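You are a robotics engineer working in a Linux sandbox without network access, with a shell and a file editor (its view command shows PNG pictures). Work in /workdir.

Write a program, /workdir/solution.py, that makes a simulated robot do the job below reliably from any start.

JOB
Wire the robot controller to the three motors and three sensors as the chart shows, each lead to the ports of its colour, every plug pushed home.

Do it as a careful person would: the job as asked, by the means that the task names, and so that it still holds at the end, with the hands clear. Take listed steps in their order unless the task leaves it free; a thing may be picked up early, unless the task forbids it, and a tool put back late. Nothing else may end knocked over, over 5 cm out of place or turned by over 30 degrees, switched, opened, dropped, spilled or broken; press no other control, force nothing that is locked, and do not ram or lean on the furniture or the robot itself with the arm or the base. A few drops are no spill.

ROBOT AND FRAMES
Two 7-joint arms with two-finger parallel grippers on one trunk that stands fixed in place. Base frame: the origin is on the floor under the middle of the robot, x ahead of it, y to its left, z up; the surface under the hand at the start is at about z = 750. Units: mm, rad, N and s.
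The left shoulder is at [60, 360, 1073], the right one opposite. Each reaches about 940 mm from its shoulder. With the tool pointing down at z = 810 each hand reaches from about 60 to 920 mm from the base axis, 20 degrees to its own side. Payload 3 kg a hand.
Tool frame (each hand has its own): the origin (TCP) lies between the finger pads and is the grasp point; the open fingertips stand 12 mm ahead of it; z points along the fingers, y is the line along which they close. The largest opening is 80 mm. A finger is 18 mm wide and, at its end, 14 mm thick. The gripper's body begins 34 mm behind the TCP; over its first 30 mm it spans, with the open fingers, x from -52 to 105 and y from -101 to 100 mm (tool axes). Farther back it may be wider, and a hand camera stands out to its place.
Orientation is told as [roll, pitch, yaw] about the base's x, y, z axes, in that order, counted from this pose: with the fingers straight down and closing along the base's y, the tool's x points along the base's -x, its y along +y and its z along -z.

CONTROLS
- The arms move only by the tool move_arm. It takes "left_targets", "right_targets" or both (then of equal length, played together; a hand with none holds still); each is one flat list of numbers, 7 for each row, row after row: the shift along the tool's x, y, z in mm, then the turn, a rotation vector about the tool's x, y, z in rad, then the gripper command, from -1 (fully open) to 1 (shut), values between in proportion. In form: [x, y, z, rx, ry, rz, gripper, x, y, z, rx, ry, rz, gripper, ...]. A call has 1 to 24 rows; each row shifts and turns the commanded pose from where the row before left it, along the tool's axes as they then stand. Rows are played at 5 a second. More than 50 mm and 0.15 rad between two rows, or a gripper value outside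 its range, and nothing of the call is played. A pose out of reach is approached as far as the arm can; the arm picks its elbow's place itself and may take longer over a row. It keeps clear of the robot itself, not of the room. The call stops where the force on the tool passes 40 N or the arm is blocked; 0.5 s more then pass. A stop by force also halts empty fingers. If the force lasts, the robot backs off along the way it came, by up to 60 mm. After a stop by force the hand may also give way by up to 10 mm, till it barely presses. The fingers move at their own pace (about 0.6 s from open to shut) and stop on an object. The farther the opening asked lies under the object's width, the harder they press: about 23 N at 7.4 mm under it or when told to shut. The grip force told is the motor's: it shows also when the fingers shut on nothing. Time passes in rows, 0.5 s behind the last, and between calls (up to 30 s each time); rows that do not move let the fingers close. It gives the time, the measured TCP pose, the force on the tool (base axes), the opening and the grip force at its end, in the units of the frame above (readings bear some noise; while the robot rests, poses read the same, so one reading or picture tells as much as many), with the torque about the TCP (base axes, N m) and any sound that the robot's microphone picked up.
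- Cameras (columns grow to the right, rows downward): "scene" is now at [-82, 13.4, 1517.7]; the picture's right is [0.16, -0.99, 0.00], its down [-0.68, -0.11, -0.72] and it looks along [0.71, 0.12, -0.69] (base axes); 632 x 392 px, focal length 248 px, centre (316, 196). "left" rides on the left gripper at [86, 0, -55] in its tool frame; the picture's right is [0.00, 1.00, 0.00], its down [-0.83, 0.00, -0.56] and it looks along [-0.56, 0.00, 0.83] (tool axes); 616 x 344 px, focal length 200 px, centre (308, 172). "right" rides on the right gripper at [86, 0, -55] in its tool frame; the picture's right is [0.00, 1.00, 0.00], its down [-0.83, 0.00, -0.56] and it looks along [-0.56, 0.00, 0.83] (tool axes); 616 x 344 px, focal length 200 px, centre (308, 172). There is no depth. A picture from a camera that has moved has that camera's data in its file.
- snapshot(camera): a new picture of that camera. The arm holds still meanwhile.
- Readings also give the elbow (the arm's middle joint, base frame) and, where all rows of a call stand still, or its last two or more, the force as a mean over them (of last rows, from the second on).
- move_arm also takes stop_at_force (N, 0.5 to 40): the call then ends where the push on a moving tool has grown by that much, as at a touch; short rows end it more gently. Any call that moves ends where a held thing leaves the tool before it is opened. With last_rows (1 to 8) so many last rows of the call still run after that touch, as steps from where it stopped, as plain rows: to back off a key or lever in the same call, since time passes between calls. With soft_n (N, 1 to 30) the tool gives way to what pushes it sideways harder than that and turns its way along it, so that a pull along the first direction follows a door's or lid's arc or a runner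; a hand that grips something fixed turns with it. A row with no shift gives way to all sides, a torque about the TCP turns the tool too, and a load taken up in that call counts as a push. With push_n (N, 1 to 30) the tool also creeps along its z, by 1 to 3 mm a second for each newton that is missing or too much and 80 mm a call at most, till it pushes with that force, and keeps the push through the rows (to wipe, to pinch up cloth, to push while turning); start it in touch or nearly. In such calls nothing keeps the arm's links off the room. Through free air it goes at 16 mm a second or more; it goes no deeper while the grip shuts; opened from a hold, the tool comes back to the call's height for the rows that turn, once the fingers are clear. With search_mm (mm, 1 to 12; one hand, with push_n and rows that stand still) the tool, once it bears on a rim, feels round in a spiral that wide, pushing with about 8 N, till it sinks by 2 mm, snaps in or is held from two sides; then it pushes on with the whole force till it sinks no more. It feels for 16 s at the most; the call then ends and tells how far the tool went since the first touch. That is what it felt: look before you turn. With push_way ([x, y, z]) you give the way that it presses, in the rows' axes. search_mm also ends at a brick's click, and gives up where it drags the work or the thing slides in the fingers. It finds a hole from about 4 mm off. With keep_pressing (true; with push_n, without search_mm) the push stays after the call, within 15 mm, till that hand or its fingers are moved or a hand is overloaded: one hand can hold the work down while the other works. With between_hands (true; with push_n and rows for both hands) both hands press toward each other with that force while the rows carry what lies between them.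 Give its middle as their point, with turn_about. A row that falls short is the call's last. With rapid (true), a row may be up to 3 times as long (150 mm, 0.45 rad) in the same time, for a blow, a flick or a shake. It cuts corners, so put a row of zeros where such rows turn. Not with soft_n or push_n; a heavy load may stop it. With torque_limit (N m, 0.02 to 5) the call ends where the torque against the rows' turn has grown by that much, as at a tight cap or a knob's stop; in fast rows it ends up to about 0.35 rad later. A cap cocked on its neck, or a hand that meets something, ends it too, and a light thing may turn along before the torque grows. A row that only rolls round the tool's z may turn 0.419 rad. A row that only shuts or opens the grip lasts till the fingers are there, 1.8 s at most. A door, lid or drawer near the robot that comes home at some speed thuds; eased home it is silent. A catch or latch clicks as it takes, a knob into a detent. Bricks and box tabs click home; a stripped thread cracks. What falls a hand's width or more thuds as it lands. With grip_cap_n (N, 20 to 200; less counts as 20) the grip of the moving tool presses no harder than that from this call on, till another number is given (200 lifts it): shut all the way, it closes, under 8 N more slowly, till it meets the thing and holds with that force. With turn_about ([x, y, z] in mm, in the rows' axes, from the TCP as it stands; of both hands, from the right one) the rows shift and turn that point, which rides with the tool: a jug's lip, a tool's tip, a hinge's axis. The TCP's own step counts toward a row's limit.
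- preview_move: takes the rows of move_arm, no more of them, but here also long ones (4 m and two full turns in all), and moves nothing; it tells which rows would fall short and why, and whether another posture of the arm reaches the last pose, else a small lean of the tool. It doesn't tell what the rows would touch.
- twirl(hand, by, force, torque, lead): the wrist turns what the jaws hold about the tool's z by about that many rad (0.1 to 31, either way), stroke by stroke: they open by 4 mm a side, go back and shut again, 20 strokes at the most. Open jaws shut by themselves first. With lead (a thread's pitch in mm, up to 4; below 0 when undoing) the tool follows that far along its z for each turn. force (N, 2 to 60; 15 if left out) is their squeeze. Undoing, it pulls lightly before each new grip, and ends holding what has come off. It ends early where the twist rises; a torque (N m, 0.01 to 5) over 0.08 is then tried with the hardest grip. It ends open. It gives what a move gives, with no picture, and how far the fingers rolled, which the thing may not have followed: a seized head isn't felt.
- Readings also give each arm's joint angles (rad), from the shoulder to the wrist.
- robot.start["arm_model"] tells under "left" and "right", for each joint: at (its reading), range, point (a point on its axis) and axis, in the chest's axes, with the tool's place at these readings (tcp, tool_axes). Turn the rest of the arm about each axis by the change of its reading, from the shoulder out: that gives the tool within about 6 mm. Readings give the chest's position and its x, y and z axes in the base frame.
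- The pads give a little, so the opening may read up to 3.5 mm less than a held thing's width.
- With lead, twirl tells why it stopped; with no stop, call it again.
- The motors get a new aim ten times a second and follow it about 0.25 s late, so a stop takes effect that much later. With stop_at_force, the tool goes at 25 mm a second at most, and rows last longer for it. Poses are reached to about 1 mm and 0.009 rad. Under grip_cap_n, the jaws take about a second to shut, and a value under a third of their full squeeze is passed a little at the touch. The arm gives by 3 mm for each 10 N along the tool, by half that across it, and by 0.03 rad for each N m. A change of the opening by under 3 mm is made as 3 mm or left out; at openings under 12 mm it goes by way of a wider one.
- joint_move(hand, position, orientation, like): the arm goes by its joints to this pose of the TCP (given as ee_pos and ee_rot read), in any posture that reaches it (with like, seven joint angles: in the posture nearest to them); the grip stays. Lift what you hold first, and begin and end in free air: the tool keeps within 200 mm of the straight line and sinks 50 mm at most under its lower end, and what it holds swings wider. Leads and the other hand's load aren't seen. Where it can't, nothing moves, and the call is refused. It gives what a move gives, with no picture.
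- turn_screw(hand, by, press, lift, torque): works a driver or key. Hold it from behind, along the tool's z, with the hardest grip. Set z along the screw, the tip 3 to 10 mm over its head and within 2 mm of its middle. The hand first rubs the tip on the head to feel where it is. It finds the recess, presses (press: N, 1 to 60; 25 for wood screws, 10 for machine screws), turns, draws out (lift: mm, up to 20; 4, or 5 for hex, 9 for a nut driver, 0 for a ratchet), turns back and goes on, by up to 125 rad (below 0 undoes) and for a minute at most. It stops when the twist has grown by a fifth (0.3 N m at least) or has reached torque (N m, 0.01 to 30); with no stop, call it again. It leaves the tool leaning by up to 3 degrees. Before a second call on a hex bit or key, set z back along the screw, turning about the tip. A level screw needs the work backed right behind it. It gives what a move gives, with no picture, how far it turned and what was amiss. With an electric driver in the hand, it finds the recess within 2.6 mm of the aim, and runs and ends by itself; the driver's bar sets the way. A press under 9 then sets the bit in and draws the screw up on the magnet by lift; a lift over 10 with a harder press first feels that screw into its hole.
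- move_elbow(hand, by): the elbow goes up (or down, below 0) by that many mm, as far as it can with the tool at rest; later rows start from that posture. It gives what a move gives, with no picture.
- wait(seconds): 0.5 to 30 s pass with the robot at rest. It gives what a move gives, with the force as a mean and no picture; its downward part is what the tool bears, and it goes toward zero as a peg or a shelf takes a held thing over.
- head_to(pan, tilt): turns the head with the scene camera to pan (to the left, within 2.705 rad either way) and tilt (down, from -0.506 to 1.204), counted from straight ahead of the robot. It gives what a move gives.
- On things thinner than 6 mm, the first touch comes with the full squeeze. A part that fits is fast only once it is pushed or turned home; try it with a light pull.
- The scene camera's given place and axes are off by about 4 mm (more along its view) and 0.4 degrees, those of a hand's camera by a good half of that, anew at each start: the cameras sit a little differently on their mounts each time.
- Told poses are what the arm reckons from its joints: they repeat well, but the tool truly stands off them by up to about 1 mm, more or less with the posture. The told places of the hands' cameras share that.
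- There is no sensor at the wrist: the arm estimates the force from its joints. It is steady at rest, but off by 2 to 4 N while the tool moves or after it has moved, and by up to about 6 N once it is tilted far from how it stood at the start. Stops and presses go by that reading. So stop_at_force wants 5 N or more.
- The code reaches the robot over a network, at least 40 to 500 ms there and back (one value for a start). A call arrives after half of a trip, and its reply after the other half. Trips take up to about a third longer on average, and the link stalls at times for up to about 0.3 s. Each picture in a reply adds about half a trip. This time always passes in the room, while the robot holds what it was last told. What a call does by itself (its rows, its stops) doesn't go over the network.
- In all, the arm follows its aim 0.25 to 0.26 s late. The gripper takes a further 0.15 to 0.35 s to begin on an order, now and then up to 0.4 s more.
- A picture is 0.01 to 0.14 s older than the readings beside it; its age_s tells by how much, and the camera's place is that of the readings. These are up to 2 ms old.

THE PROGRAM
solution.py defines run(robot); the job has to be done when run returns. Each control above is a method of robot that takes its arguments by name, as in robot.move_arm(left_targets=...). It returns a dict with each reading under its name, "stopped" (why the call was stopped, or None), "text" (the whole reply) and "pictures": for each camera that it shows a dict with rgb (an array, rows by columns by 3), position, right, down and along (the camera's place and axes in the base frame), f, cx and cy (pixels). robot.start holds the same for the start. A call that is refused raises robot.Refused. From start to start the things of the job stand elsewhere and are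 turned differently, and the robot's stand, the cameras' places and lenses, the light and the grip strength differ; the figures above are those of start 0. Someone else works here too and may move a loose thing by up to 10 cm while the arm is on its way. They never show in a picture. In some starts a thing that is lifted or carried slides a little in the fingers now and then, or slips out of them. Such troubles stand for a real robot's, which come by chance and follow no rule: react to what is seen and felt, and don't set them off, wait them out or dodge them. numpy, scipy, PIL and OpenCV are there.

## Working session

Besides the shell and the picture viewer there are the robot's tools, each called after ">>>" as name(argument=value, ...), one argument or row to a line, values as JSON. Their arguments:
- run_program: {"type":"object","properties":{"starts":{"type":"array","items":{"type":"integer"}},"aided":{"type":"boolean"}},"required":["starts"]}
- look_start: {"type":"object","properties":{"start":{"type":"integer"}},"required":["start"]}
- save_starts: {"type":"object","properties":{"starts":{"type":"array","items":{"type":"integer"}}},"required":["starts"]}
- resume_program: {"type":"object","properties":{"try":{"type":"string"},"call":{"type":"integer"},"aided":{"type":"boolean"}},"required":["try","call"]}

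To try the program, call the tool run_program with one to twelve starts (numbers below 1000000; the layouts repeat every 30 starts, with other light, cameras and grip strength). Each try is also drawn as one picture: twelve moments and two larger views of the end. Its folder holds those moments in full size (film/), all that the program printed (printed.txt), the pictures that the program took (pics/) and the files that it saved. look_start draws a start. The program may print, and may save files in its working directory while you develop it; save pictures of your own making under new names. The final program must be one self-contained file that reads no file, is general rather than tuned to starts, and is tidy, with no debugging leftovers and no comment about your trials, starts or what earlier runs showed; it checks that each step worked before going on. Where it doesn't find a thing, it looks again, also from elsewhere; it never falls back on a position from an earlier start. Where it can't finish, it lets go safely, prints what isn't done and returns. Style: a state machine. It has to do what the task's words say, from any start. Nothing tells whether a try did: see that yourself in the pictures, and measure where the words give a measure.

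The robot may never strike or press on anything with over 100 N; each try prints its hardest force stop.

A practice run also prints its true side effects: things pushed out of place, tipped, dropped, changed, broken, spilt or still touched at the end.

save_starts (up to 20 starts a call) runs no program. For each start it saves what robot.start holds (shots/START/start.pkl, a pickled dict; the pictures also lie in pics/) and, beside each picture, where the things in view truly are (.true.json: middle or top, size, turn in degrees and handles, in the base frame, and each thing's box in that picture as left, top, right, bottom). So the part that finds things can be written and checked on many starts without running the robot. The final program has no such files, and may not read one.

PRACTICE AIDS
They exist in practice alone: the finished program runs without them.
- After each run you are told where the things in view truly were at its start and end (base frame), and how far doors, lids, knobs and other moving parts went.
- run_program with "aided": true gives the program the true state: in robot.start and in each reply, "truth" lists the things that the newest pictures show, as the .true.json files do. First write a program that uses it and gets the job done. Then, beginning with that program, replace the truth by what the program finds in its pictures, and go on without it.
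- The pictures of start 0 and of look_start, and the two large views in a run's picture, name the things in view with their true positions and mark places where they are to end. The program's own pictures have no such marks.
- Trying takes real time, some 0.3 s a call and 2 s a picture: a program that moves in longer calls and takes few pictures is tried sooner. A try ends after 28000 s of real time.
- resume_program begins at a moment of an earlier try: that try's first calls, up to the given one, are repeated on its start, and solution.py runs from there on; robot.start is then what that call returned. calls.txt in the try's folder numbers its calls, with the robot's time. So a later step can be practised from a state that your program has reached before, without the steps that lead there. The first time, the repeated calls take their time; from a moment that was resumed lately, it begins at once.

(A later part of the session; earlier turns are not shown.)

```bash
cd /workdir; ls; wc -l src/*.py; cat src/f_plan.py
```

```text
__pycache__
ba.py
bench_det.py
build.sh
dbg.py
dev.py
geo.py
insp.py
lg.py
lib0.py
mont.py
old
pics
pv.py
rl.py
runs
rv.py
shots
solution.py
sq.py
sq2.py
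src
st1.py
st2.py
st3.py
st4.py
st5.py
st6.py
st7.py
start0
t10.py
t11.py
t12.py
t13.py
t14.py
t15.py
t16.py
t17.py
t18.py
t19.py
t20.py
t21.py
t8.py
t9.py
tp.py
v
x_res.py
x_survey.py
   87 src/a_base.py
  215 src/b_pic.py
  175 src/c_plug.py
  108 src/d_rig.py
  112 src/d_z_map.py
   93 src/e_arm.py
  291 src/f_plan.py
  387 src/g_job.py
 1468 total


# ---------------------------------------------------------------- ways to take a plug

RIG_HEIGHT = 100.0
LEG = 220.0
FLOOR = BENCH_Z + 1.2
OVER_CABLES = BENCH_Z + 5.6
TRACK_STEP = 3.0
FLAT = np.radians(3)
MOST_YAW = 2.1
SIDESTEPS = (0, 14, -14, 22, -22, 30, -30, 40, -40)
HAND_HULL = np.vstack([box(np.linspace(-20, 20, 9), np.linspace(-100, 100, 41), [-34]),
                       box((-52, -40, -28), (-15, 0, 15), [-47])])

# The fingers land at way[0], slide on to way[-1], shut, and draw the plug back by retreat.
# Then the hand lays it down at goal or, where there is no goal, takes it to the port.
Plan = namedtuple("Plan", "cost plug port arm opening way retreat goal")


def resting(plug):
    """The pose in which the jaws will hold a plug: unrolled, and flat if it lies on the bench."""
    (x, y, z), (_, pitch, yaw) = plug.pose[:3, 3], angles(plug.pose)
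    if z < PLUG_Z + 2.5:
        z, pitch = PLUG_Z, 0.0
    return frame([x, y, z], euler(0, pitch, yaw))


def grasp_pose(point, floor, yaw, lean):
    """The hand over a point, its fingertips at the height of floor."""
    return hand_pose([point[0], point[1], floor + 9 * np.sin(lean) + 12 * np.cos(lean)], yaw, lean)


def heading(hand):
    """The yaw of what the hand would hold."""
    return np.arctan2(-hand[0, 1], hand[1, 1])


def gripped(pose, hand):
    """Where a plug at this pose lies once the jaws have shut on it: midway between them and square to them."""
    ahead, offset = direction(heading(hand)), (pose - hand)[:3, 3]
    return frame(hand[:3, 3] + (offset @ ahead) * ahead + [0, 0, offset[2]], euler(0, angles(pose)[1], heading(hand)))


def left_at(seat, places, yaws):
    """Where plugs come to rest whose other ends are wired at a seat: the stiff lead pushes them on till they are out from before it."""
    lines = (places - seat)[:, None] + np.arange(0, 400, 4.0)[:, None] * direction(yaws)[:, None]
    free = (np.abs(lines[..., 1]) > 40 - 0.6 * lines[..., 0]) | (lines[..., 0] > -25)
    rests = lines[np.arange(len(lines)), free.argmax(axis=1)]
    return seat + rests * np.minimum(1, 260 / np.linalg.norm(rests, axis=1, keepdims=True))


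def rig_clearance(pose, opening, ports, with_plugs=True):
    """The least gap between the hand and the rig with the plugs that are in it."""
    to_rig = invert(min(ports, key=lambda port: distance(port.pose, pose)).pose)
    points = apply(to_rig @ pose, np.vstack([HAND_HULL] + finger_parts(opening)))
    left, right = (apply(to_rig, port.pose[:3, 3])[1] for port in (ports[0], ports[-1]))
    gap = np.max([-points[:, 0], points[:, 1] - left - 40, right - 40 - points[:, 1],
                  points[:, 2] + PORT_Z - BENCH_Z - RIG_HEIGHT], axis=0).min()
    for port in ports:
        if port.filled and with_plugs and distance(port.pose, pose) < 170:
            offset = points - apply(to_rig, port.pose[:3, 3])
            for length, radius in ((29, 10), (45, 4)):
                nearest = np.clip(offset[:, :1], -length, 0) * [1, 0, 0]
                gap = min(gap, np.linalg.norm(offset - nearest, axis=1).min() - radius)
    return gap


class Planner:
    """The ways to get one loose plug nearer to its port.

    The track is a line from ahead of the nose through the plug and on along its cable. The fingers
    land astride it where there is room, or beside it and step over it, and then slide along it.
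    Both push other leads out of the way.
    """

    def __init__(self, scene, plug, port, ports, arms, earlier):
        self.scene, self.plug, self.port, self.ports, self.arms = scene, plug, port, ports, arms
        self.earlier = [plan for plan in earlier if plan.port is port]
        self.mate = next(other for other in ports if other is not port and (other.kind, other.colour) == plug[:2])
        self.side = np.sign((port.pose - self.mate.pose)[1, 3])
        self.pose = resting(plug)
        self.place, self.yaw, self.width = self.pose[:3, 3], angles(self.pose)[2], WIDTH[plug.kind]
        self.path = scene.trace(plug)
        self.heights = scene.obstacles(plug, self.path)
        line = np.vstack([apply(self.pose, [[60, 0, 0], [0, 0, 0]]), self.path])
        line = np.vstack([line, line[-1] + 90 * (line[-1] - line[-2]) / np.linalg.norm(line[-1] - line[-2])])
        lengths = np.r_[0, np.cumsum(np.linalg.norm(np.diff(line, axis=0), axis=1))] - 60
        self.backs = np.arange(-45, max(lengths[-2] - 9, 75), TRACK_STEP)
        ahead, self.track, behind = (np.transpose([np.interp(self.backs + k, lengths, axis) for axis in line.T]) for k in (-12, 0, 12))
        self.yaws = np.unwrap(np.arctan2(*(ahead - behind).T[1::-1]))
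        self.tops = self.track[:, 2] + np.interp(self.backs, (24, 27, 42, 72), (9.5, 5, 4, 1))
        self.landings, self.places = cache(self.landings), cache(self.places)

    def crowding(self, points, yaws, opening, floor, ceiling=np.inf, margin=0.0):
        """How much is in the fingers' way at these points, between two heights: about 1 for a cable across one finger."""
        side = opening / 2 + 15 + margin
        ahead, aside, _ = box(np.arange(-9 - margin, 12.1 + margin, 1.5), np.linspace(-side, side, int(side / 0.75)), [0]).T[..., None]
        spots = points[:, None] + ahead * direction(yaws)[..., None, :] + aside * direction(yaws + np.pi / 2)[..., None, :]
        share = self.scene.read(np.sign(self.heights), spots).T
        height = BENCH_Z + self.scene.read(self.heights, spots).T / np.maximum(share, 1e-3)
        share = share * ramp(height - floor, -1.5, 1.5) * ramp(ceiling - height, -3, 3)
        return np.where(np.abs(aside[:, 0]) < opening / 2, 2.0, 1.0) @ share / 45

    def landings(self, opening, floor):
        """For each sidestep and each point of the track: how hard it is to get the fingers astride it there."""
        beneath = self.crowding(self.track, self.yaws, opening, floor, self.tops + 3)
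        return np.array([self.crowding(self.track + side * direction(self.yaws + np.pi / 2), self.yaws, opening, self.tops)
                         + beneath + 0.1 + 0.003 * abs(side) if side else self.crowding(self.track, self.yaws, opening, floor)
                         for side in SIDESTEPS])

    def dragging(self, point, shifts):
        """How far the fingers would drag other leads, on each of these shifts from a point."""
        lengths = np.linalg.norm(shifts, axis=1)
        along = shifts / np.maximum(lengths, 1)[:, None]
        ahead, aside, _ = box(np.arange(15, 210, 2.0), np.linspace(-18, 18, 7), [0]).T[..., None]
        spots = point + ahead[..., None] * along + aside[..., None] * np.cross([0, 0, 1], along)
        met = self.scene.read(np.sign(self.heights), spots) * np.maximum(lengths + 18 - ahead, 0)
        return met.sum(axis=0) / 28

    def repeats(self, points, end, moving):
        """How often the fingers have landed (end 0) or shut (end -1) at these points of the bench or the lead, for a move or not."""
        def near(pose):
            return np.linalg.norm((points - pose[:3, 3])[..., :2], axis=-1) < 15

        return sum(np.maximum(near(plan.way[end]), 0.5 * near(self.pose @ invert(resting(plan.plug)) @ plan.way[end]))
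                   for plan in self.earlier if (plan.goal is not None) == moving)

    def strain(self, arm, *poses):
        """How ill the arm is suited to these poses."""
        margin = min(arm.margin(pose) for pose in poses)
        across = max(-arm.sign * pose[1, 3] for pose in poses)
        tries = sum(plan.arm is arm for plan in self.earlier)
        return np.inf if margin < 6 else 0.3 * ramp(margin, 40, 6) + 0.4 * ramp(across, 0, 300) + 0.05 * min(tries, 4)

    def clear(self, opening, *poses):
        return all(rig_clearance(pose, opening, self.ports) > 3 for pose in poses)

    def approach(self, index, floor, yaw, lean, moving):
        """The best (cost, opening, way, retreat) for fingers that are to shut at that index of the track, or None."""
        grip = grasp_pose(self.track[index], floor, yaw, lean)
        swept, length = np.cumsum(self.landings(self.width + 8, FLOOR)[0]), np.abs(self.backs - self.backs[index])
        slide = 0.2 + 0.01 * np.abs(swept - swept[index]) + 0.003 * length + 0.02 * np.maximum(length - 60, 0)
        toward_edge = ramp(self.port.pose[0, 3] - self.place[0] + 2 * length, 270, 330) * (not self.mate.filled)
        slide += (0.2 + 3 * toward_edge) * (self.backs < 0)
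        thickness = np.where((self.backs > -37) & (self.backs < 28), self.width, 11.0)
        skew = abs(np.sin(yaw - self.yaws[index]))
        thickness[index] += 20 * skew
        openings = (16, self.width + 5, self.width + 8, self.width + 12, self.width + 18)
        costs = np.array([np.where(length > 0, 2.5 * self.landings(opening, FLOOR) + slide, 2.5 * self.landings(opening, floor))
                          + np.interp(opening - thickness, (4.9, 5, 12, 30), (99, 0.14, 0, 0.1)) for opening in openings])
        costs += 0.3 * self.repeats(self.track, 0, moving)
        half_turns = np.pi * np.round((yaw - self.yaws[index]) / np.pi)
        above = self.scene.read(self.heights, self.track[:, None] + np.outer((-6, 0, 6), direction(self.yaw + np.pi / 2))).max(axis=1) > 7
        for choice, tilt in product(np.argsort(costs, axis=None)[:200], (FLAT, lean)):
            wide, step, start = np.unravel_index(choice, costs.shape)
            stops = range(start, index, 4 if start < index else -4)
            way = [grasp_pose(self.track[k], FLOOR, self.yaws[k] + half_turns, tilt) for k in stops] + [grip]
            if step:
                over = shifted(way[0], [0, 0, self.tops[start] - (FLOOR if stops else floor)])
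                way = [shifted(over, SIDESTEPS[step] * direction(self.yaws[start] + np.pi / 2)), over] + way
            if self.clear(max(openings[wide], self.width + 8) if way[1:] else openings[wide], *way[-2:], way[0]):
                riding = self.backs[above & (self.backs > -NOSE - 6) & (self.backs < (0 if step else self.backs[start] + 10))]
                retreat = np.clip(riding.max() + NOSE + 12, 20, 70) if riding.size and not moving else 0.0
                cost = costs.flat[choice] + 0.004 * retreat + 0.3 * (tilt > FLAT) + skew + 0.6 * self.repeats(self.track[index], -1, moving)
                return cost, openings[wide], way, retreat * -direction(self.yaw)
        return None

    def direct(self):
        """Plans that take the plug by its body to the port."""
        if abs(self.yaw) > MOST_YAW or self.plug.kind == "motor" and abs(np.sin(angles(self.plug.pose)[0])) > 0.65:
            return
        for index, high in product(np.flatnonzero((self.backs >= 3) & (self.backs <= 9)), range(1 + (self.plug.kind == "motor"))):
            floor = max(self.track[index, 2] - 6.3, OVER_CABLES if high else FLOOR)
            options = []
            for skew in (0.0, 0.15, 0.3, 0.45):
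                yaw = self.yaw - np.sign(self.yaw) * min(skew, abs(self.yaw))
                for lean in np.radians([13, 18, 22, 25]):
                    grip = grasp_pose(self.track[index], floor, yaw, lean)
                    pushed = self.port.seat() @ invert(gripped(self.pose, grip)) @ grip
                    if self.clear(self.width + 5 + 20 * skew, grip) and rig_clearance(pushed, self.width, self.ports, False) > 3:
                        options += [(self.strain(arm, grip, shifted(pushed, [6, 0, 0])) + abs(lean - 0.31), yaw, lean, arm) for arm in self.arms]
                if any(option[0] < np.inf for option in options):
                    break
            cost, yaw, lean, arm = min(options, key=lambda option: option[0], default=(np.inf, None, None, None))
            found = cost < np.inf and self.approach(index, floor, yaw, lean, False)
            if found:
                yield Plan(cost + found[0] + 0.02 * (self.backs[index] - 3) + 0.3 * high, self.plug, self.port, arm, *found[1:], None)

    def places(self):
        """Shifts and turns of the plug on the bench, and how badly it would lie after each.

        A lead that is wired at one end keeps its bend in front of that port; its free leg swings about the bend.
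        """
        shifts = np.vstack([far * direction(np.linspace(0, 2 * np.pi, 24, endpoint=False)) for far in range(30, 196, 15)])
        seat, rests = self.mate.seat()[:3, 3], self.place + shifts
        ahead, aside, _ = (rests - seat).T
        if self.mate.filled:
            yaws = np.arctan2(aside, ahead + LEG)
            rests = left_at(seat, rests, yaws + 0.2 * self.side)
            costs = 2.5 * ramp(self.side * aside, 30, -10) + 4 * ramp(np.hypot(ahead, aside), 260, 380) + 0.6 * ramp(np.abs(yaws), 1.0, 1.6)
        else:
            yaws = np.full(len(shifts), np.clip(self.yaw, -0.9, 0.9))
            costs = 0.5 * ramp(self.side * shifts @ direction(self.yaw + np.pi / 2), 30, 0)
        turns = np.clip(yaws - self.yaw, -1.2, 1.2)
        costs += 4.5 * ramp(seat[0] - rests[:, 0], 115, 15) + 3 * ramp(-ahead, 180, 260) + 0.002 * np.linalg.norm(shifts, axis=1)
        costs += sum(self.crowding(rests, self.yaw + turns, self.width + 12, FLOOR, margin=margin) / 4 for margin in (0, 6, 14))
        pushed = grasp_pose(self.port.seat(-3)[:3, 3], PORT_Z - 6.3, 0.0, 0.38)
        able = [arm for arm in self.arms if arm.margin(pushed) > 6] or self.arms
        grips = [grasp_pose(rest, FLOOR, self.yaw + turn, 0.38) for rest, turn in zip(rests, turns)]
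        return shifts, turns, costs + [4 * ramp(max(arm.margin(grip) for arm in able), 30, -90) for grip in grips]

    def motion(self, point, slack):
        """The best (cost, motion) for fingers that hold the lead at a point, with that much cable between them and the plug.

        Such a cable can pull the plug along, but the longer it is the less it can push it sideways.
        """
        shifts, turns, costs = self.places()
        offset = (point - self.place) * [1, 1, 0]
        pulls = shifts + Rotation.from_rotvec(np.outer(turns, [0, 0, 1])).apply(offset) - offset - 0.3 * slack * direction(self.yaw + turns)
        back = offset / max(np.linalg.norm(offset), 1)
        sway = np.linalg.norm(shifts - np.outer(np.maximum(shifts @ back, 0), back), axis=1)
        costs = costs + sway * slack ** 2 / 6e5 + 0.008 * slack + 0.02 * self.dragging(point, pulls)
        best = costs.argmin()
        return costs[best], frame(point + pulls[best], euler(yaw=turns[best])) @ frame(-point)

    def moves(self):
        """Plans that take the plug, or its cable as near to it as may be, and lay it down in a better place."""
        for index in np.flatnonzero((self.backs == 6) | (self.backs >= 24) & (self.backs % 12 == 0)):
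            point, slack = self.track[index], max(self.backs[index] - 24, 0)
            trouble, motion = self.motion(point, slack)
            floor = max(point[2] - 6.3, FLOOR) if slack < 30 else BENCH_Z + 0.3
            options = []
            for lean, skew in product((FLAT, 0.3), (0, -0.4, 0.4)):
                yaw = (self.yaws[index] + np.pi / 2) % np.pi - np.pi / 2 + skew
                grip = grasp_pose(point, floor, yaw, lean)
                if self.clear(self.width + 5, grip, motion @ grip):
                    options += [(self.strain(arm, grip, motion @ grip) + abs(skew) / 2 + lean * slack / 30, yaw, lean, arm) for arm in self.arms]
            cost, yaw, lean, arm = min(options, key=lambda option: option[0], default=(np.inf, None, None, None))
            found = cost < np.inf and self.approach(index, floor, yaw, lean, True)
            if found:
                yield Plan(1.5 + 0.7 * trouble + cost + found[0], self.plug, self.port, arm, *found[1:], motion @ found[2][-1])

    def best(self):
        """The cheapest plan, or None."""
        plans = list(self.direct())
        if all(plan.cost > 1.5 for plan in plans):
            plans += self.moves()
        return min(plans, key=lambda plan: plan.cost, default=None)


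# ---------------------------------------------------------------- the order of the plugs

def leg(end, other, seated):
    """Roughly where a lead runs from one end to its bend, given where its other end is."""
    half = (other - end) / 2
    out = np.array([-abs(half[1]), half[0] * np.sign(half[1])])
    bend = half + out * np.sqrt(max(LEG ** 2 / (half @ half + 1) - 1, 0))
    share = np.linspace(0.1, 1, 20)
    return end + bend * np.c_[share, share ** (1.8 if seated else 1)]


def pushed_place(second, first):
    """Where a plug is left when the other end of its lead has been taken to its port."""
    if first is second:
        return second.place
    return left_at(first.port.seat()[:3, 3], second.place[None], np.array([second.yaw + 0.2 * second.side]))[0]


def troubles_ahead(planners):
    """For each plug: how many will lie under a cable or at the rig's foot, if it goes first and the rest in the best order."""
    every = np.arange(len(planners))
    mates = [next((j for j in every if planners[j].port is planner.mate), i) for i, planner in enumerate(planners)]
    places = np.array([[planner.place, pushed_place(planner, planners[mate])] for planner, mate in zip(planners, mates)])[..., :2]
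    cover = np.zeros((len(every), 2, 2, len(every), 2))
    for i, (planner, mate) in enumerate(zip(planners, mates)):
        seat, mate_seat = planner.port.seat()[:2, 3], planner.mate.seat()[:2, 3]
        legs = ((planner.path[:, :2], leg(places[i, 1], mate_seat, False)),
                (leg(seat, places[mate, 1], True), leg(seat, mate_seat, True)))
        for done, mate_done in product((0, 1), repeat=2):
            gaps = np.linalg.norm(places[:, :, None] - legs[done][mate_done], axis=-1).min(axis=-1)
            cover[i, done, mate_done] = ramp(gaps, 45, 18)
        cover[i, :, :, i] = 3 * ramp(seat[0] - places[i, :, 0], 60, 20)

    @cache
    def troubles(done):
        second = np.array(done)[mates]
        now = cover[every, done, second][:, every, second].sum(axis=0)
        return {i: now[i] + min(troubles(done[:i] + (1,) + done[i + 1:]).values(), default=0.0) for i in every if not done[i]}

    return list(troubles((0,) * len(every)).values()) if planners else []
```

```bash
cd /workdir; cat src/g_job.py
```

```text
# ---------------------------------------------------------------- the job

class State(Enum):
    CALIBRATE = auto()
    FIND_RIG = auto()
    SURVEY = auto()
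    CHOOSE = auto()
    APPROACH = auto()
    GRASP = auto()
    MOVE_ASIDE = auto()
    CARRY = auto()
    INSERT = auto()
    PRESS = auto()
    RELEASE = auto()
    PUT_BACK = auto()
    LET_GO = auto()
    INSPECT = auto()
    FINISH = auto()
    DONE = auto()


HOVER = 55.0
TRAVEL_Z = BENCH_Z + 130
STATION_PITCH = 80.0
ALL_COLUMNS = range(-6, 7)
MOST_ROUNDS = 60
MOST_SEARCHES = 3
MOST_PRESSES = 4
AFTER_REFUSAL = {State.CALIBRATE: State.FIND_RIG, State.FIND_RIG: State.FINISH, State.GRASP: State.LET_GO,
                 State.MOVE_ASIDE: State.LET_GO, State.CARRY: State.PUT_BACK, State.INSERT: State.PUT_BACK,
                 State.PUT_BACK: State.LET_GO, State.PRESS: State.RELEASE, State.FINISH: State.DONE}


class Wiring:
    """The state machine: each state is a method that returns the next state."""

    def __init__(self, robot):
        self.robot = robot
        self.arms = [Arm(robot, "left"), Arm(robot, "right")]
        self.ports = []
        self.earlier = []
        self.rounds = self.searches = 0
        self.columns = set(ALL_COLUMNS)
        self.scene = self.planner = self.plan = self.port = self.held = None

    def run(self):
        state = State.CALIBRATE
        while state is not State.DONE:
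            try:
                state = getattr(self, state.name.lower())()
            except self.robot.Refused as refusal:
                print(f"A call was refused: {refusal}")
                state = AFTER_REFUSAL.get(state, State.SURVEY)

    # ---- helpers

    def all_filled(self):
        return all(port.filled for port in self.ports)

    def popped(self):
        """Whether a plug was heard to pop out of its port since this was last asked."""
        return sum(arm.take_pops() for arm in self.arms) > 0

    def use(self, arm):
        """Make this the working arm, with the other out of its way."""
        for other in self.arms:
            if other is not arm:
                other.park()
        self.arm = arm
        return arm

    def arm_for(self, pose):
        """The working arm if it gets there with ease, else the better placed one."""
        if self.arm.margin(pose) > 15 and self.arm.sign * pose[1, 3] > -150:
            return self.arm
        return max(self.arms, key=lambda arm: arm.margin(pose))

    def look_from(self, pose, arm=None):
        arm = self.use(arm or self.arm_for(pose))
        arm.move(arm.above(TRAVEL_Z), pose, opening=WIDE)
        return arm.look()

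    def station(self, column):
        """A place to look at the bench from; the columns count to the left from the rig's middle."""
        away, lean = ((215, -8), (125, 4), (260, 8), (160, -14), (110, 12))[column % 2 + self.searches]
        x, y, _ = np.mean([port.pose[:3, 3] for port in self.ports], axis=0) + [-away, STATION_PITCH * column, 0]
        return hand_pose([x, y, BENCH_Z + 175], 0, np.radians(lean))

    def columns_over(self, poses):
        """The columns from which all that lies between these poses is well seen."""
        places = [(pose - self.station(0))[1, 3] / STATION_PITCH for pose in poses]
        return set(range(int(np.floor(min(places) - 0.6)), int(np.ceil(max(places) + 0.6)) + 1)) if places else set()

    def take_stock(self, pictures):
        """Read from the pictures which ports hold plugs and where the other plugs lie."""
        for port in self.ports:
            if min(abs(picture.place[1] - port.pose[1, 3]) for picture in pictures) < 50:
                port.check(pictures, 2.3)
        self.scene = Scene(pictures, self.ports)
        self.columns |= self.columns_over([plug.pose for plug in self.scene.loose])
        if sum(plug.score > 0.3 for plug in self.scene.plugs) < len(self.ports):
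            self.columns |= set(range(-8, 9))

    def planners(self):
        """One for each loose plug, paired with a free port of its kind and colour so that the lead's ends don't cross."""
        planners = []
        for lead in product(KINDS, COLOURS):
            ports = [port for port in self.ports if (port.kind, port.colour) == lead and not port.filled]
            plugs = sorted([plug for plug in self.scene.loose if plug[:2] == lead][:len(ports)], key=lambda plug: -plug.pose[1, 3])
            if len(plugs) == 1:
                ports.sort(key=lambda port: distance(port.pose, plugs[0].pose))
            planners += [Planner(self.scene, plug, port, self.ports, self.arms, self.earlier) for plug, port in zip(plugs, ports)]
        return planners

    def hover(self, arm, pose, opening):
        """Bring the arm over a pose; True if it got there."""
        over = shifted(pose, [0, 0, HOVER])
        for _ in range(2):
            self.use(arm).move(arm.above(TRAVEL_Z), shifted(pose, [0, 0, max(HOVER, TRAVEL_Z - pose[2, 3])]), over, opening=opening)
            if distance(arm.pose, over) < 4:
                return True
            arm.park()
        return False

    def land(self, pose, opening):
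        """Bring the open fingers down to the pose; True if nothing kept them from it."""
        arm = self.arm
        arm.move(shifted(pose, [0, 0, HOVER - 5]), opening=opening, step=20)
        if arm.move(shifted(pose, [0, 0, 22]), step=5, touch=8):
            arm.move(pose, step=2, touch=8)
        return distance(arm.pose, pose) < 6

    def find_again(self, spread, reaches):
        """The planned plug's resting pose, from a fresh picture; None if it is not there."""
        plug = self.plan.plug
        seen = fit_plug(plug.kind, plug.colour, plug.pose, [self.arm.look()], spread, reaches)
        before = resting(plug)
        now = frame([*seen.pose[:2, 3], before[2, 3]], euler(0, angles(before)[1], angles(seen.pose)[2]))
        return now if seen.score > min(0.25, plug.score / 2) else None

    def push(self, pose, force):
        """Push slowly toward a pose up to that force; True if the plug snapped home."""
        self.arm.move(pose, step=max(1.0, distance(self.arm.pose, pose) / 23.9), touch=force)
        if "snap" in self.arm.heard:
            self.port.filled = self.port.home = True
        return self.port.home

    def sight(self):
        """Look at the held plug and its port; gives the port's pose as this arm sees it, or None."""
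        arm, port = self.arm, self.port
        picture = arm.look()
        plug = fit_plug(port.kind, port.colour, picture.tool @ self.held, [picture], [4, 0.5, 3, 0.02, 0.1, 0.01], (7, 6, 5, 4, 3, 2, 2))
        label = fit(label_shape(port.colour), port.pose, [picture], [2, 3, 2, 1e-4, 1e-4, 1e-4], (7, 5, 3, 2))
        if plug.score < 0.3 or label.support < 0.4:
            return None
        self.held = invert(picture.tool) @ plug.pose
        return arm.pose @ invert(picture.tool) @ label.pose

    def aim(self, rise):
        """Line the plug up just before its port; gives the pose to push along, or None."""
        for _ in range(4):
            target = self.sight()
            if target is None:
                return None
            target = shifted(target, [0, 0, rise])
            if rig_clearance(self.port.seat() @ invert(self.held), self.arm.opening, self.ports, False) < 0:
                return None
            ready = target @ frame([-NOSE - 4, 0, 0])
            error = untwist(invert(ready) @ self.arm.pose @ self.held)
            if abs(error[0]) < 3 and np.hypot(*error[1:3]) < 0.8 and np.linalg.norm(error[3:]) < 0.025:
                return target
            self.arm.move(ready @ invert(self.held), step=4, touch=10)
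        return target if np.linalg.norm(error[:3]) < 2.5 else None

    # ---- states

    def calibrate(self):
        for arm in self.arms:
            found = find_mount(Picture(self.robot.start["pictures"][arm.side], MOUNT, arm.opening))
            if found.support < 0.7:
                picture = self.look_from(hand_pose([540, 250 * arm.sign, BENCH_Z + 190]), arm)
                found = max(found, find_mount(picture), key=lambda result: result.support)
            arm.mount = found.pose
        return State.FIND_RIG

    def find_rig(self):
        pictures = []
        for x, ys in ((570, (330, 90)), (610, (210, -20, 450)), (520, (270, 30))):
            for arm, y in product(self.arms[::-1], ys):
                pictures.append(self.look_from(hand_pose([x, y * arm.sign, BENCH_Z + 190], 0, np.radians(25)), arm))
            self.ports = find_ports(pictures) or []
            if self.ports:
                return State.SURVEY
        return State.FINISH

    def survey(self):
        """Look over the part of the bench where work is left, and farther if a plug is not there or pops out."""
        self.rounds += 1
        if self.rounds > MOST_ROUNDS:
            return State.FINISH
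        for arm in self.arms:
            arm.unwind()
        if self.searches:
            self.columns |= set(ALL_COLUMNS)
        pictures = {}
        while self.columns - pictures.keys() and not self.all_filled():
            column = min(self.columns - pictures.keys(), key=lambda column: -self.arm.sign * column)
            pictures[column] = self.look_from(self.station(column))
            if self.popped():
                pictures = {}
                self.columns |= set(ALL_COLUMNS)
            elif self.columns <= pictures.keys():
                self.take_stock(list(pictures.values()))
        return State.INSPECT if self.all_filled() else State.CHOOSE

    def choose(self):
        """Pick the next plug. A lead that has to be moved first is seen to at once, before others come to lie on it."""
        for port in self.ports:
            if port.filled and not port.home and port.presses < MOST_PRESSES:
                self.port = port
                return State.PRESS
        if self.all_filled():
            return State.FINISH
        planners = self.planners()
        troubles, plans = troubles_ahead(planners), [planner.best() for planner in planners]
        at_hand = {plan.plug[:2] for plan in plans if plan and plan.goal is None}
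        options = [((trouble if plan.plug[:2] in at_hand else min(troubles) - 3)
                    + 0.6 * plan.cost - 0.2 * planner.mate.filled + 0.1 * (plan.arm is not self.arm), plan, planner)
                   for planner, trouble, plan in zip(planners, troubles, plans) if plan]
        if not options:
            self.searches += 1
            return State.SURVEY if self.searches <= MOST_SEARCHES else State.FINISH
        _, self.plan, self.planner = min(options, key=lambda option: option[0])
        self.port, self.searches = self.plan.port, 0
        self.earlier.append(self.plan)
        self.columns = self.columns_over([plug.pose for plug in self.scene.loose] + [port.pose for port in self.ports if not port.home])
        return State.APPROACH

    def approach(self):
        """Go over the plug, see that it is still there, and correct the plan by what is seen."""
        plan = self.plan
        if not self.hover(plan.arm, plan.way[-1], WIDTH[plan.plug.kind] + 22):
            return State.SURVEY
        if distance(plan.way[-1], plan.plug.pose) < 45:
            before, now = resting(plan.plug), self.find_again([2, 3, 1, 0.1, 0.05, 0.1], (7, 5, 4, 3, 2))
            if now is None or distance(now, before) > 8:
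                return State.SURVEY
            way = [shifted(pose, (now - before)[:3, 3]) for pose in plan.way[:-1]] + [now @ invert(before) @ plan.way[-1]]
            self.plan = plan._replace(way=way, plug=plan.plug._replace(pose=now @ invert(before) @ plan.plug.pose))
        return State.GRASP

    def grasp(self):
        """Shut the fingers on the plug. Where they catch only its nose or boot, that will do to move it aside."""
        arm, plan = self.arm, self.plan
        width, pose, grip = WIDTH[plan.plug.kind], resting(plan.plug), plan.way[-1]
        if not self.land(plan.way[0], plan.opening):
            return State.LET_GO
        if len(plan.way) > 1:
            arm.grip(max(plan.opening, width + 8))
            arm.move(*plan.way[1:], step=3, touch=10)
            now = self.find_again([8, 2, 2, 0.1, 0.1, 0.1], (12, 9, 7, 5, 4, 3, 2)) if plan.goal is None else None
            if now is not None:
                pose, grip = now, shifted(grip, (now - pose)[:3, 3])
                if rig_clearance(grip, arm.opening, self.ports) > 1:
                    arm.move(grip, step=3, touch=10)
        arm.grip(SHUT)
        if plan.goal is not None:
            return State.MOVE_ASIDE if arm.opening > 1.5 else State.LET_GO
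        if 5 < arm.opening < width - 2:
            self.plan = plan._replace(goal=self.planner.motion(plan.plug.pose[:3, 3], 0)[1] @ plan.way[-1])
            return State.MOVE_ASIDE if self.planner.clear(width + 8, self.plan.goal) else State.LET_GO
        self.held = invert(arm.pose) @ gripped(pose, arm.pose)
        return State.CARRY if -2 < arm.opening - width < 0.8 and distance(arm.pose, grip) < 6 else State.LET_GO

    def move_aside(self):
        """Lay a plug that can't be wired as it lies in a better place."""
        arm, plan = self.arm, self.plan
        start = arm.pose
        if not arm.move(shifted(start, [0, 0, 10]), shifted(plan.goal, [0, 0, 10]), step=4, touch=7):
            arm.move(shifted(arm.pose, (start - arm.pose)[:3, 3] * [0.15, 0.15, 0]), step=4)
        arm.move(shifted(arm.pose, [0, 0, (start - arm.pose)[2, 3] + 1]), step=3, touch=8)
        return State.LET_GO

    def carry(self):
        """Draw the plug out from under what lies on it, then go sideways, which opens the lead's bend, then to the port."""
        arm = self.arm
        entry = self.port.seat(28) @ invert(self.held)
        over = shifted(entry, [0, 0, 28])
        back = shifted(arm.pose, self.plan.retreat + [0, 0, 4])
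        low = shifted(back, [min(0.0, (entry - back)[0, 3] - 25), 0, 0])
        high = shifted(low, [0, 0, (over - low)[2, 3]])
        abreast = shifted(over, [0.7 * (low - over)[0, 3], 0, 0])
        arrived = arm.move(shifted(arm.pose, [0, 0, 4]), back, low, high, abreast, over, entry, step=20, touch=14)
        return State.INSERT if arrived else State.PUT_BACK

    def insert(self):
        arm = self.arm
        for rise in (0.0, 1.2, -1.2):
            target = self.aim(rise)
            if target is None:
                break
            for force in (20, 30):
                if self.push(target @ frame([-HOME + 10, 0, 0]) @ invert(self.held), force):
                    return State.RELEASE
                if apply(invert(target) @ arm.pose @ self.held, [NOSE, 0, 0])[0] < 5 or arm.opening < 5:
                    break
            arm.move(target @ frame([-NOSE - 8, 0, 0]) @ invert(self.held), step=4)
        return State.PUT_BACK

    def press(self):
        """Push on the shoulders of a plug that is in its port but may not be home."""
        port = self.port
        port.presses += 1
        for lean in np.radians([5, 13, 20]):
            behind = hand_pose([BODY[port.kind][0] - 23, 0, 8], 0, lean)
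            arm = self.arm_for(port.seat(-20) @ behind)
            if arm.margin(port.seat(-20) @ behind) > 6:
                break
        if not self.hover(arm, port.seat() @ behind, 22):
            return State.SURVEY
        label = fit(label_shape(port.colour), port.pose, [arm.look()], [2, 3, 2, 1e-4, 1e-4, 1e-4], (7, 5, 3, 2))
        start = (label.pose if label.support > 0.4 else port.pose) @ frame([-HOME, 0, 0]) @ behind
        if self.land(start, 20):
            arm.grip(10)
            if not self.push(shifted(start, 26 * port.pose[:3, 0]), 30):
                port.home = bool(arm.stopped) and distance(arm.pose, start) > 9
        return State.RELEASE

    def release(self):
        arm, way = self.arm, self.port.pose[:3, 0]
        for _ in range(3):
            push = -arm.force @ way
            if push < 4:
                break
            arm.move(shifted(arm.pose, -way * push / 4))
        arm.grip(max(arm.opening + 3.5, 16))
        arm.move(shifted(arm.pose, [0, 0, 22]), shifted(arm.pose, -20 * way + [0, 0, 60]), step=8)
        return State.SURVEY

    def put_back(self):
        """Lay the plug down where it was taken, if it is still in the hand."""
        arm, grip = self.arm, self.plan.way[-1]
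        if arm.opening > 5:
            height = max(arm.pose[2, 3], PORT_Z + 35)
            out = shifted(arm.pose, [min(0.0, (self.port.seat(30) - arm.pose)[0, 3]), 0, 0])
            spot = shifted(grip, [min(0.0, (self.port.seat(60) - grip)[0, 3]), 0, 0])
            arm.move(out, *(shifted(pose, [0, 0, height - pose[2, 3]]) for pose in (out, spot)), step=20, touch=14)
            arm.move(shifted(arm.pose, [0, 0, (spot - arm.pose)[2, 3] + 1]), step=3, touch=8)
        return State.LET_GO

    def let_go(self):
        """Open and rise, giving way toward the rig so that no wired lead stays taut round the fingers."""
        arm = self.arm
        arm.grip(max(WIDTH[self.port.kind] + 8, arm.opening))
        for touch in (6, 6, 9, 14):
            low = arm.above(BENCH_Z + 32)
            slack = shifted(low, [np.clip(rig_clearance(low, arm.opening, self.ports) - 6, 0, 30), 0, 12])
            if arm.move(low, slack, shifted(slack, [0, 0, max(TRAVEL_Z - slack[2, 3], 0)]), step=5, touch=touch):
                break
        return State.SURVEY

    def inspect(self):
        """With all ports filled, look at each from close by: a tug on its lead can ease a plug out without a sound."""
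        self.popped()
        ports = sorted(self.ports, key=lambda port: -self.arm.sign * port.pose[1, 3])
        pictures = [self.look_from(hand_pose([port.pose[0, 3] - 30, port.pose[1, 3], TRAVEL_Z], 0, np.radians(15))) for port in ports]
        for port in ports:
            port.check(pictures, 0.0)
        self.columns = set(ALL_COLUMNS)
        return State.CHOOSE if self.all_filled() and not self.popped() else State.SURVEY

    def finish(self):
        if not self.ports:
            print("Not done: the controller, motors and sensors were not found.")
        for port in self.ports:
            if not port.home:
                print(f"Not done: the {port} is not pushed home.")
        for arm in self.arms:
            arm.park()
        return State.DONE


def run(robot):
    Wiring(robot).run()
```

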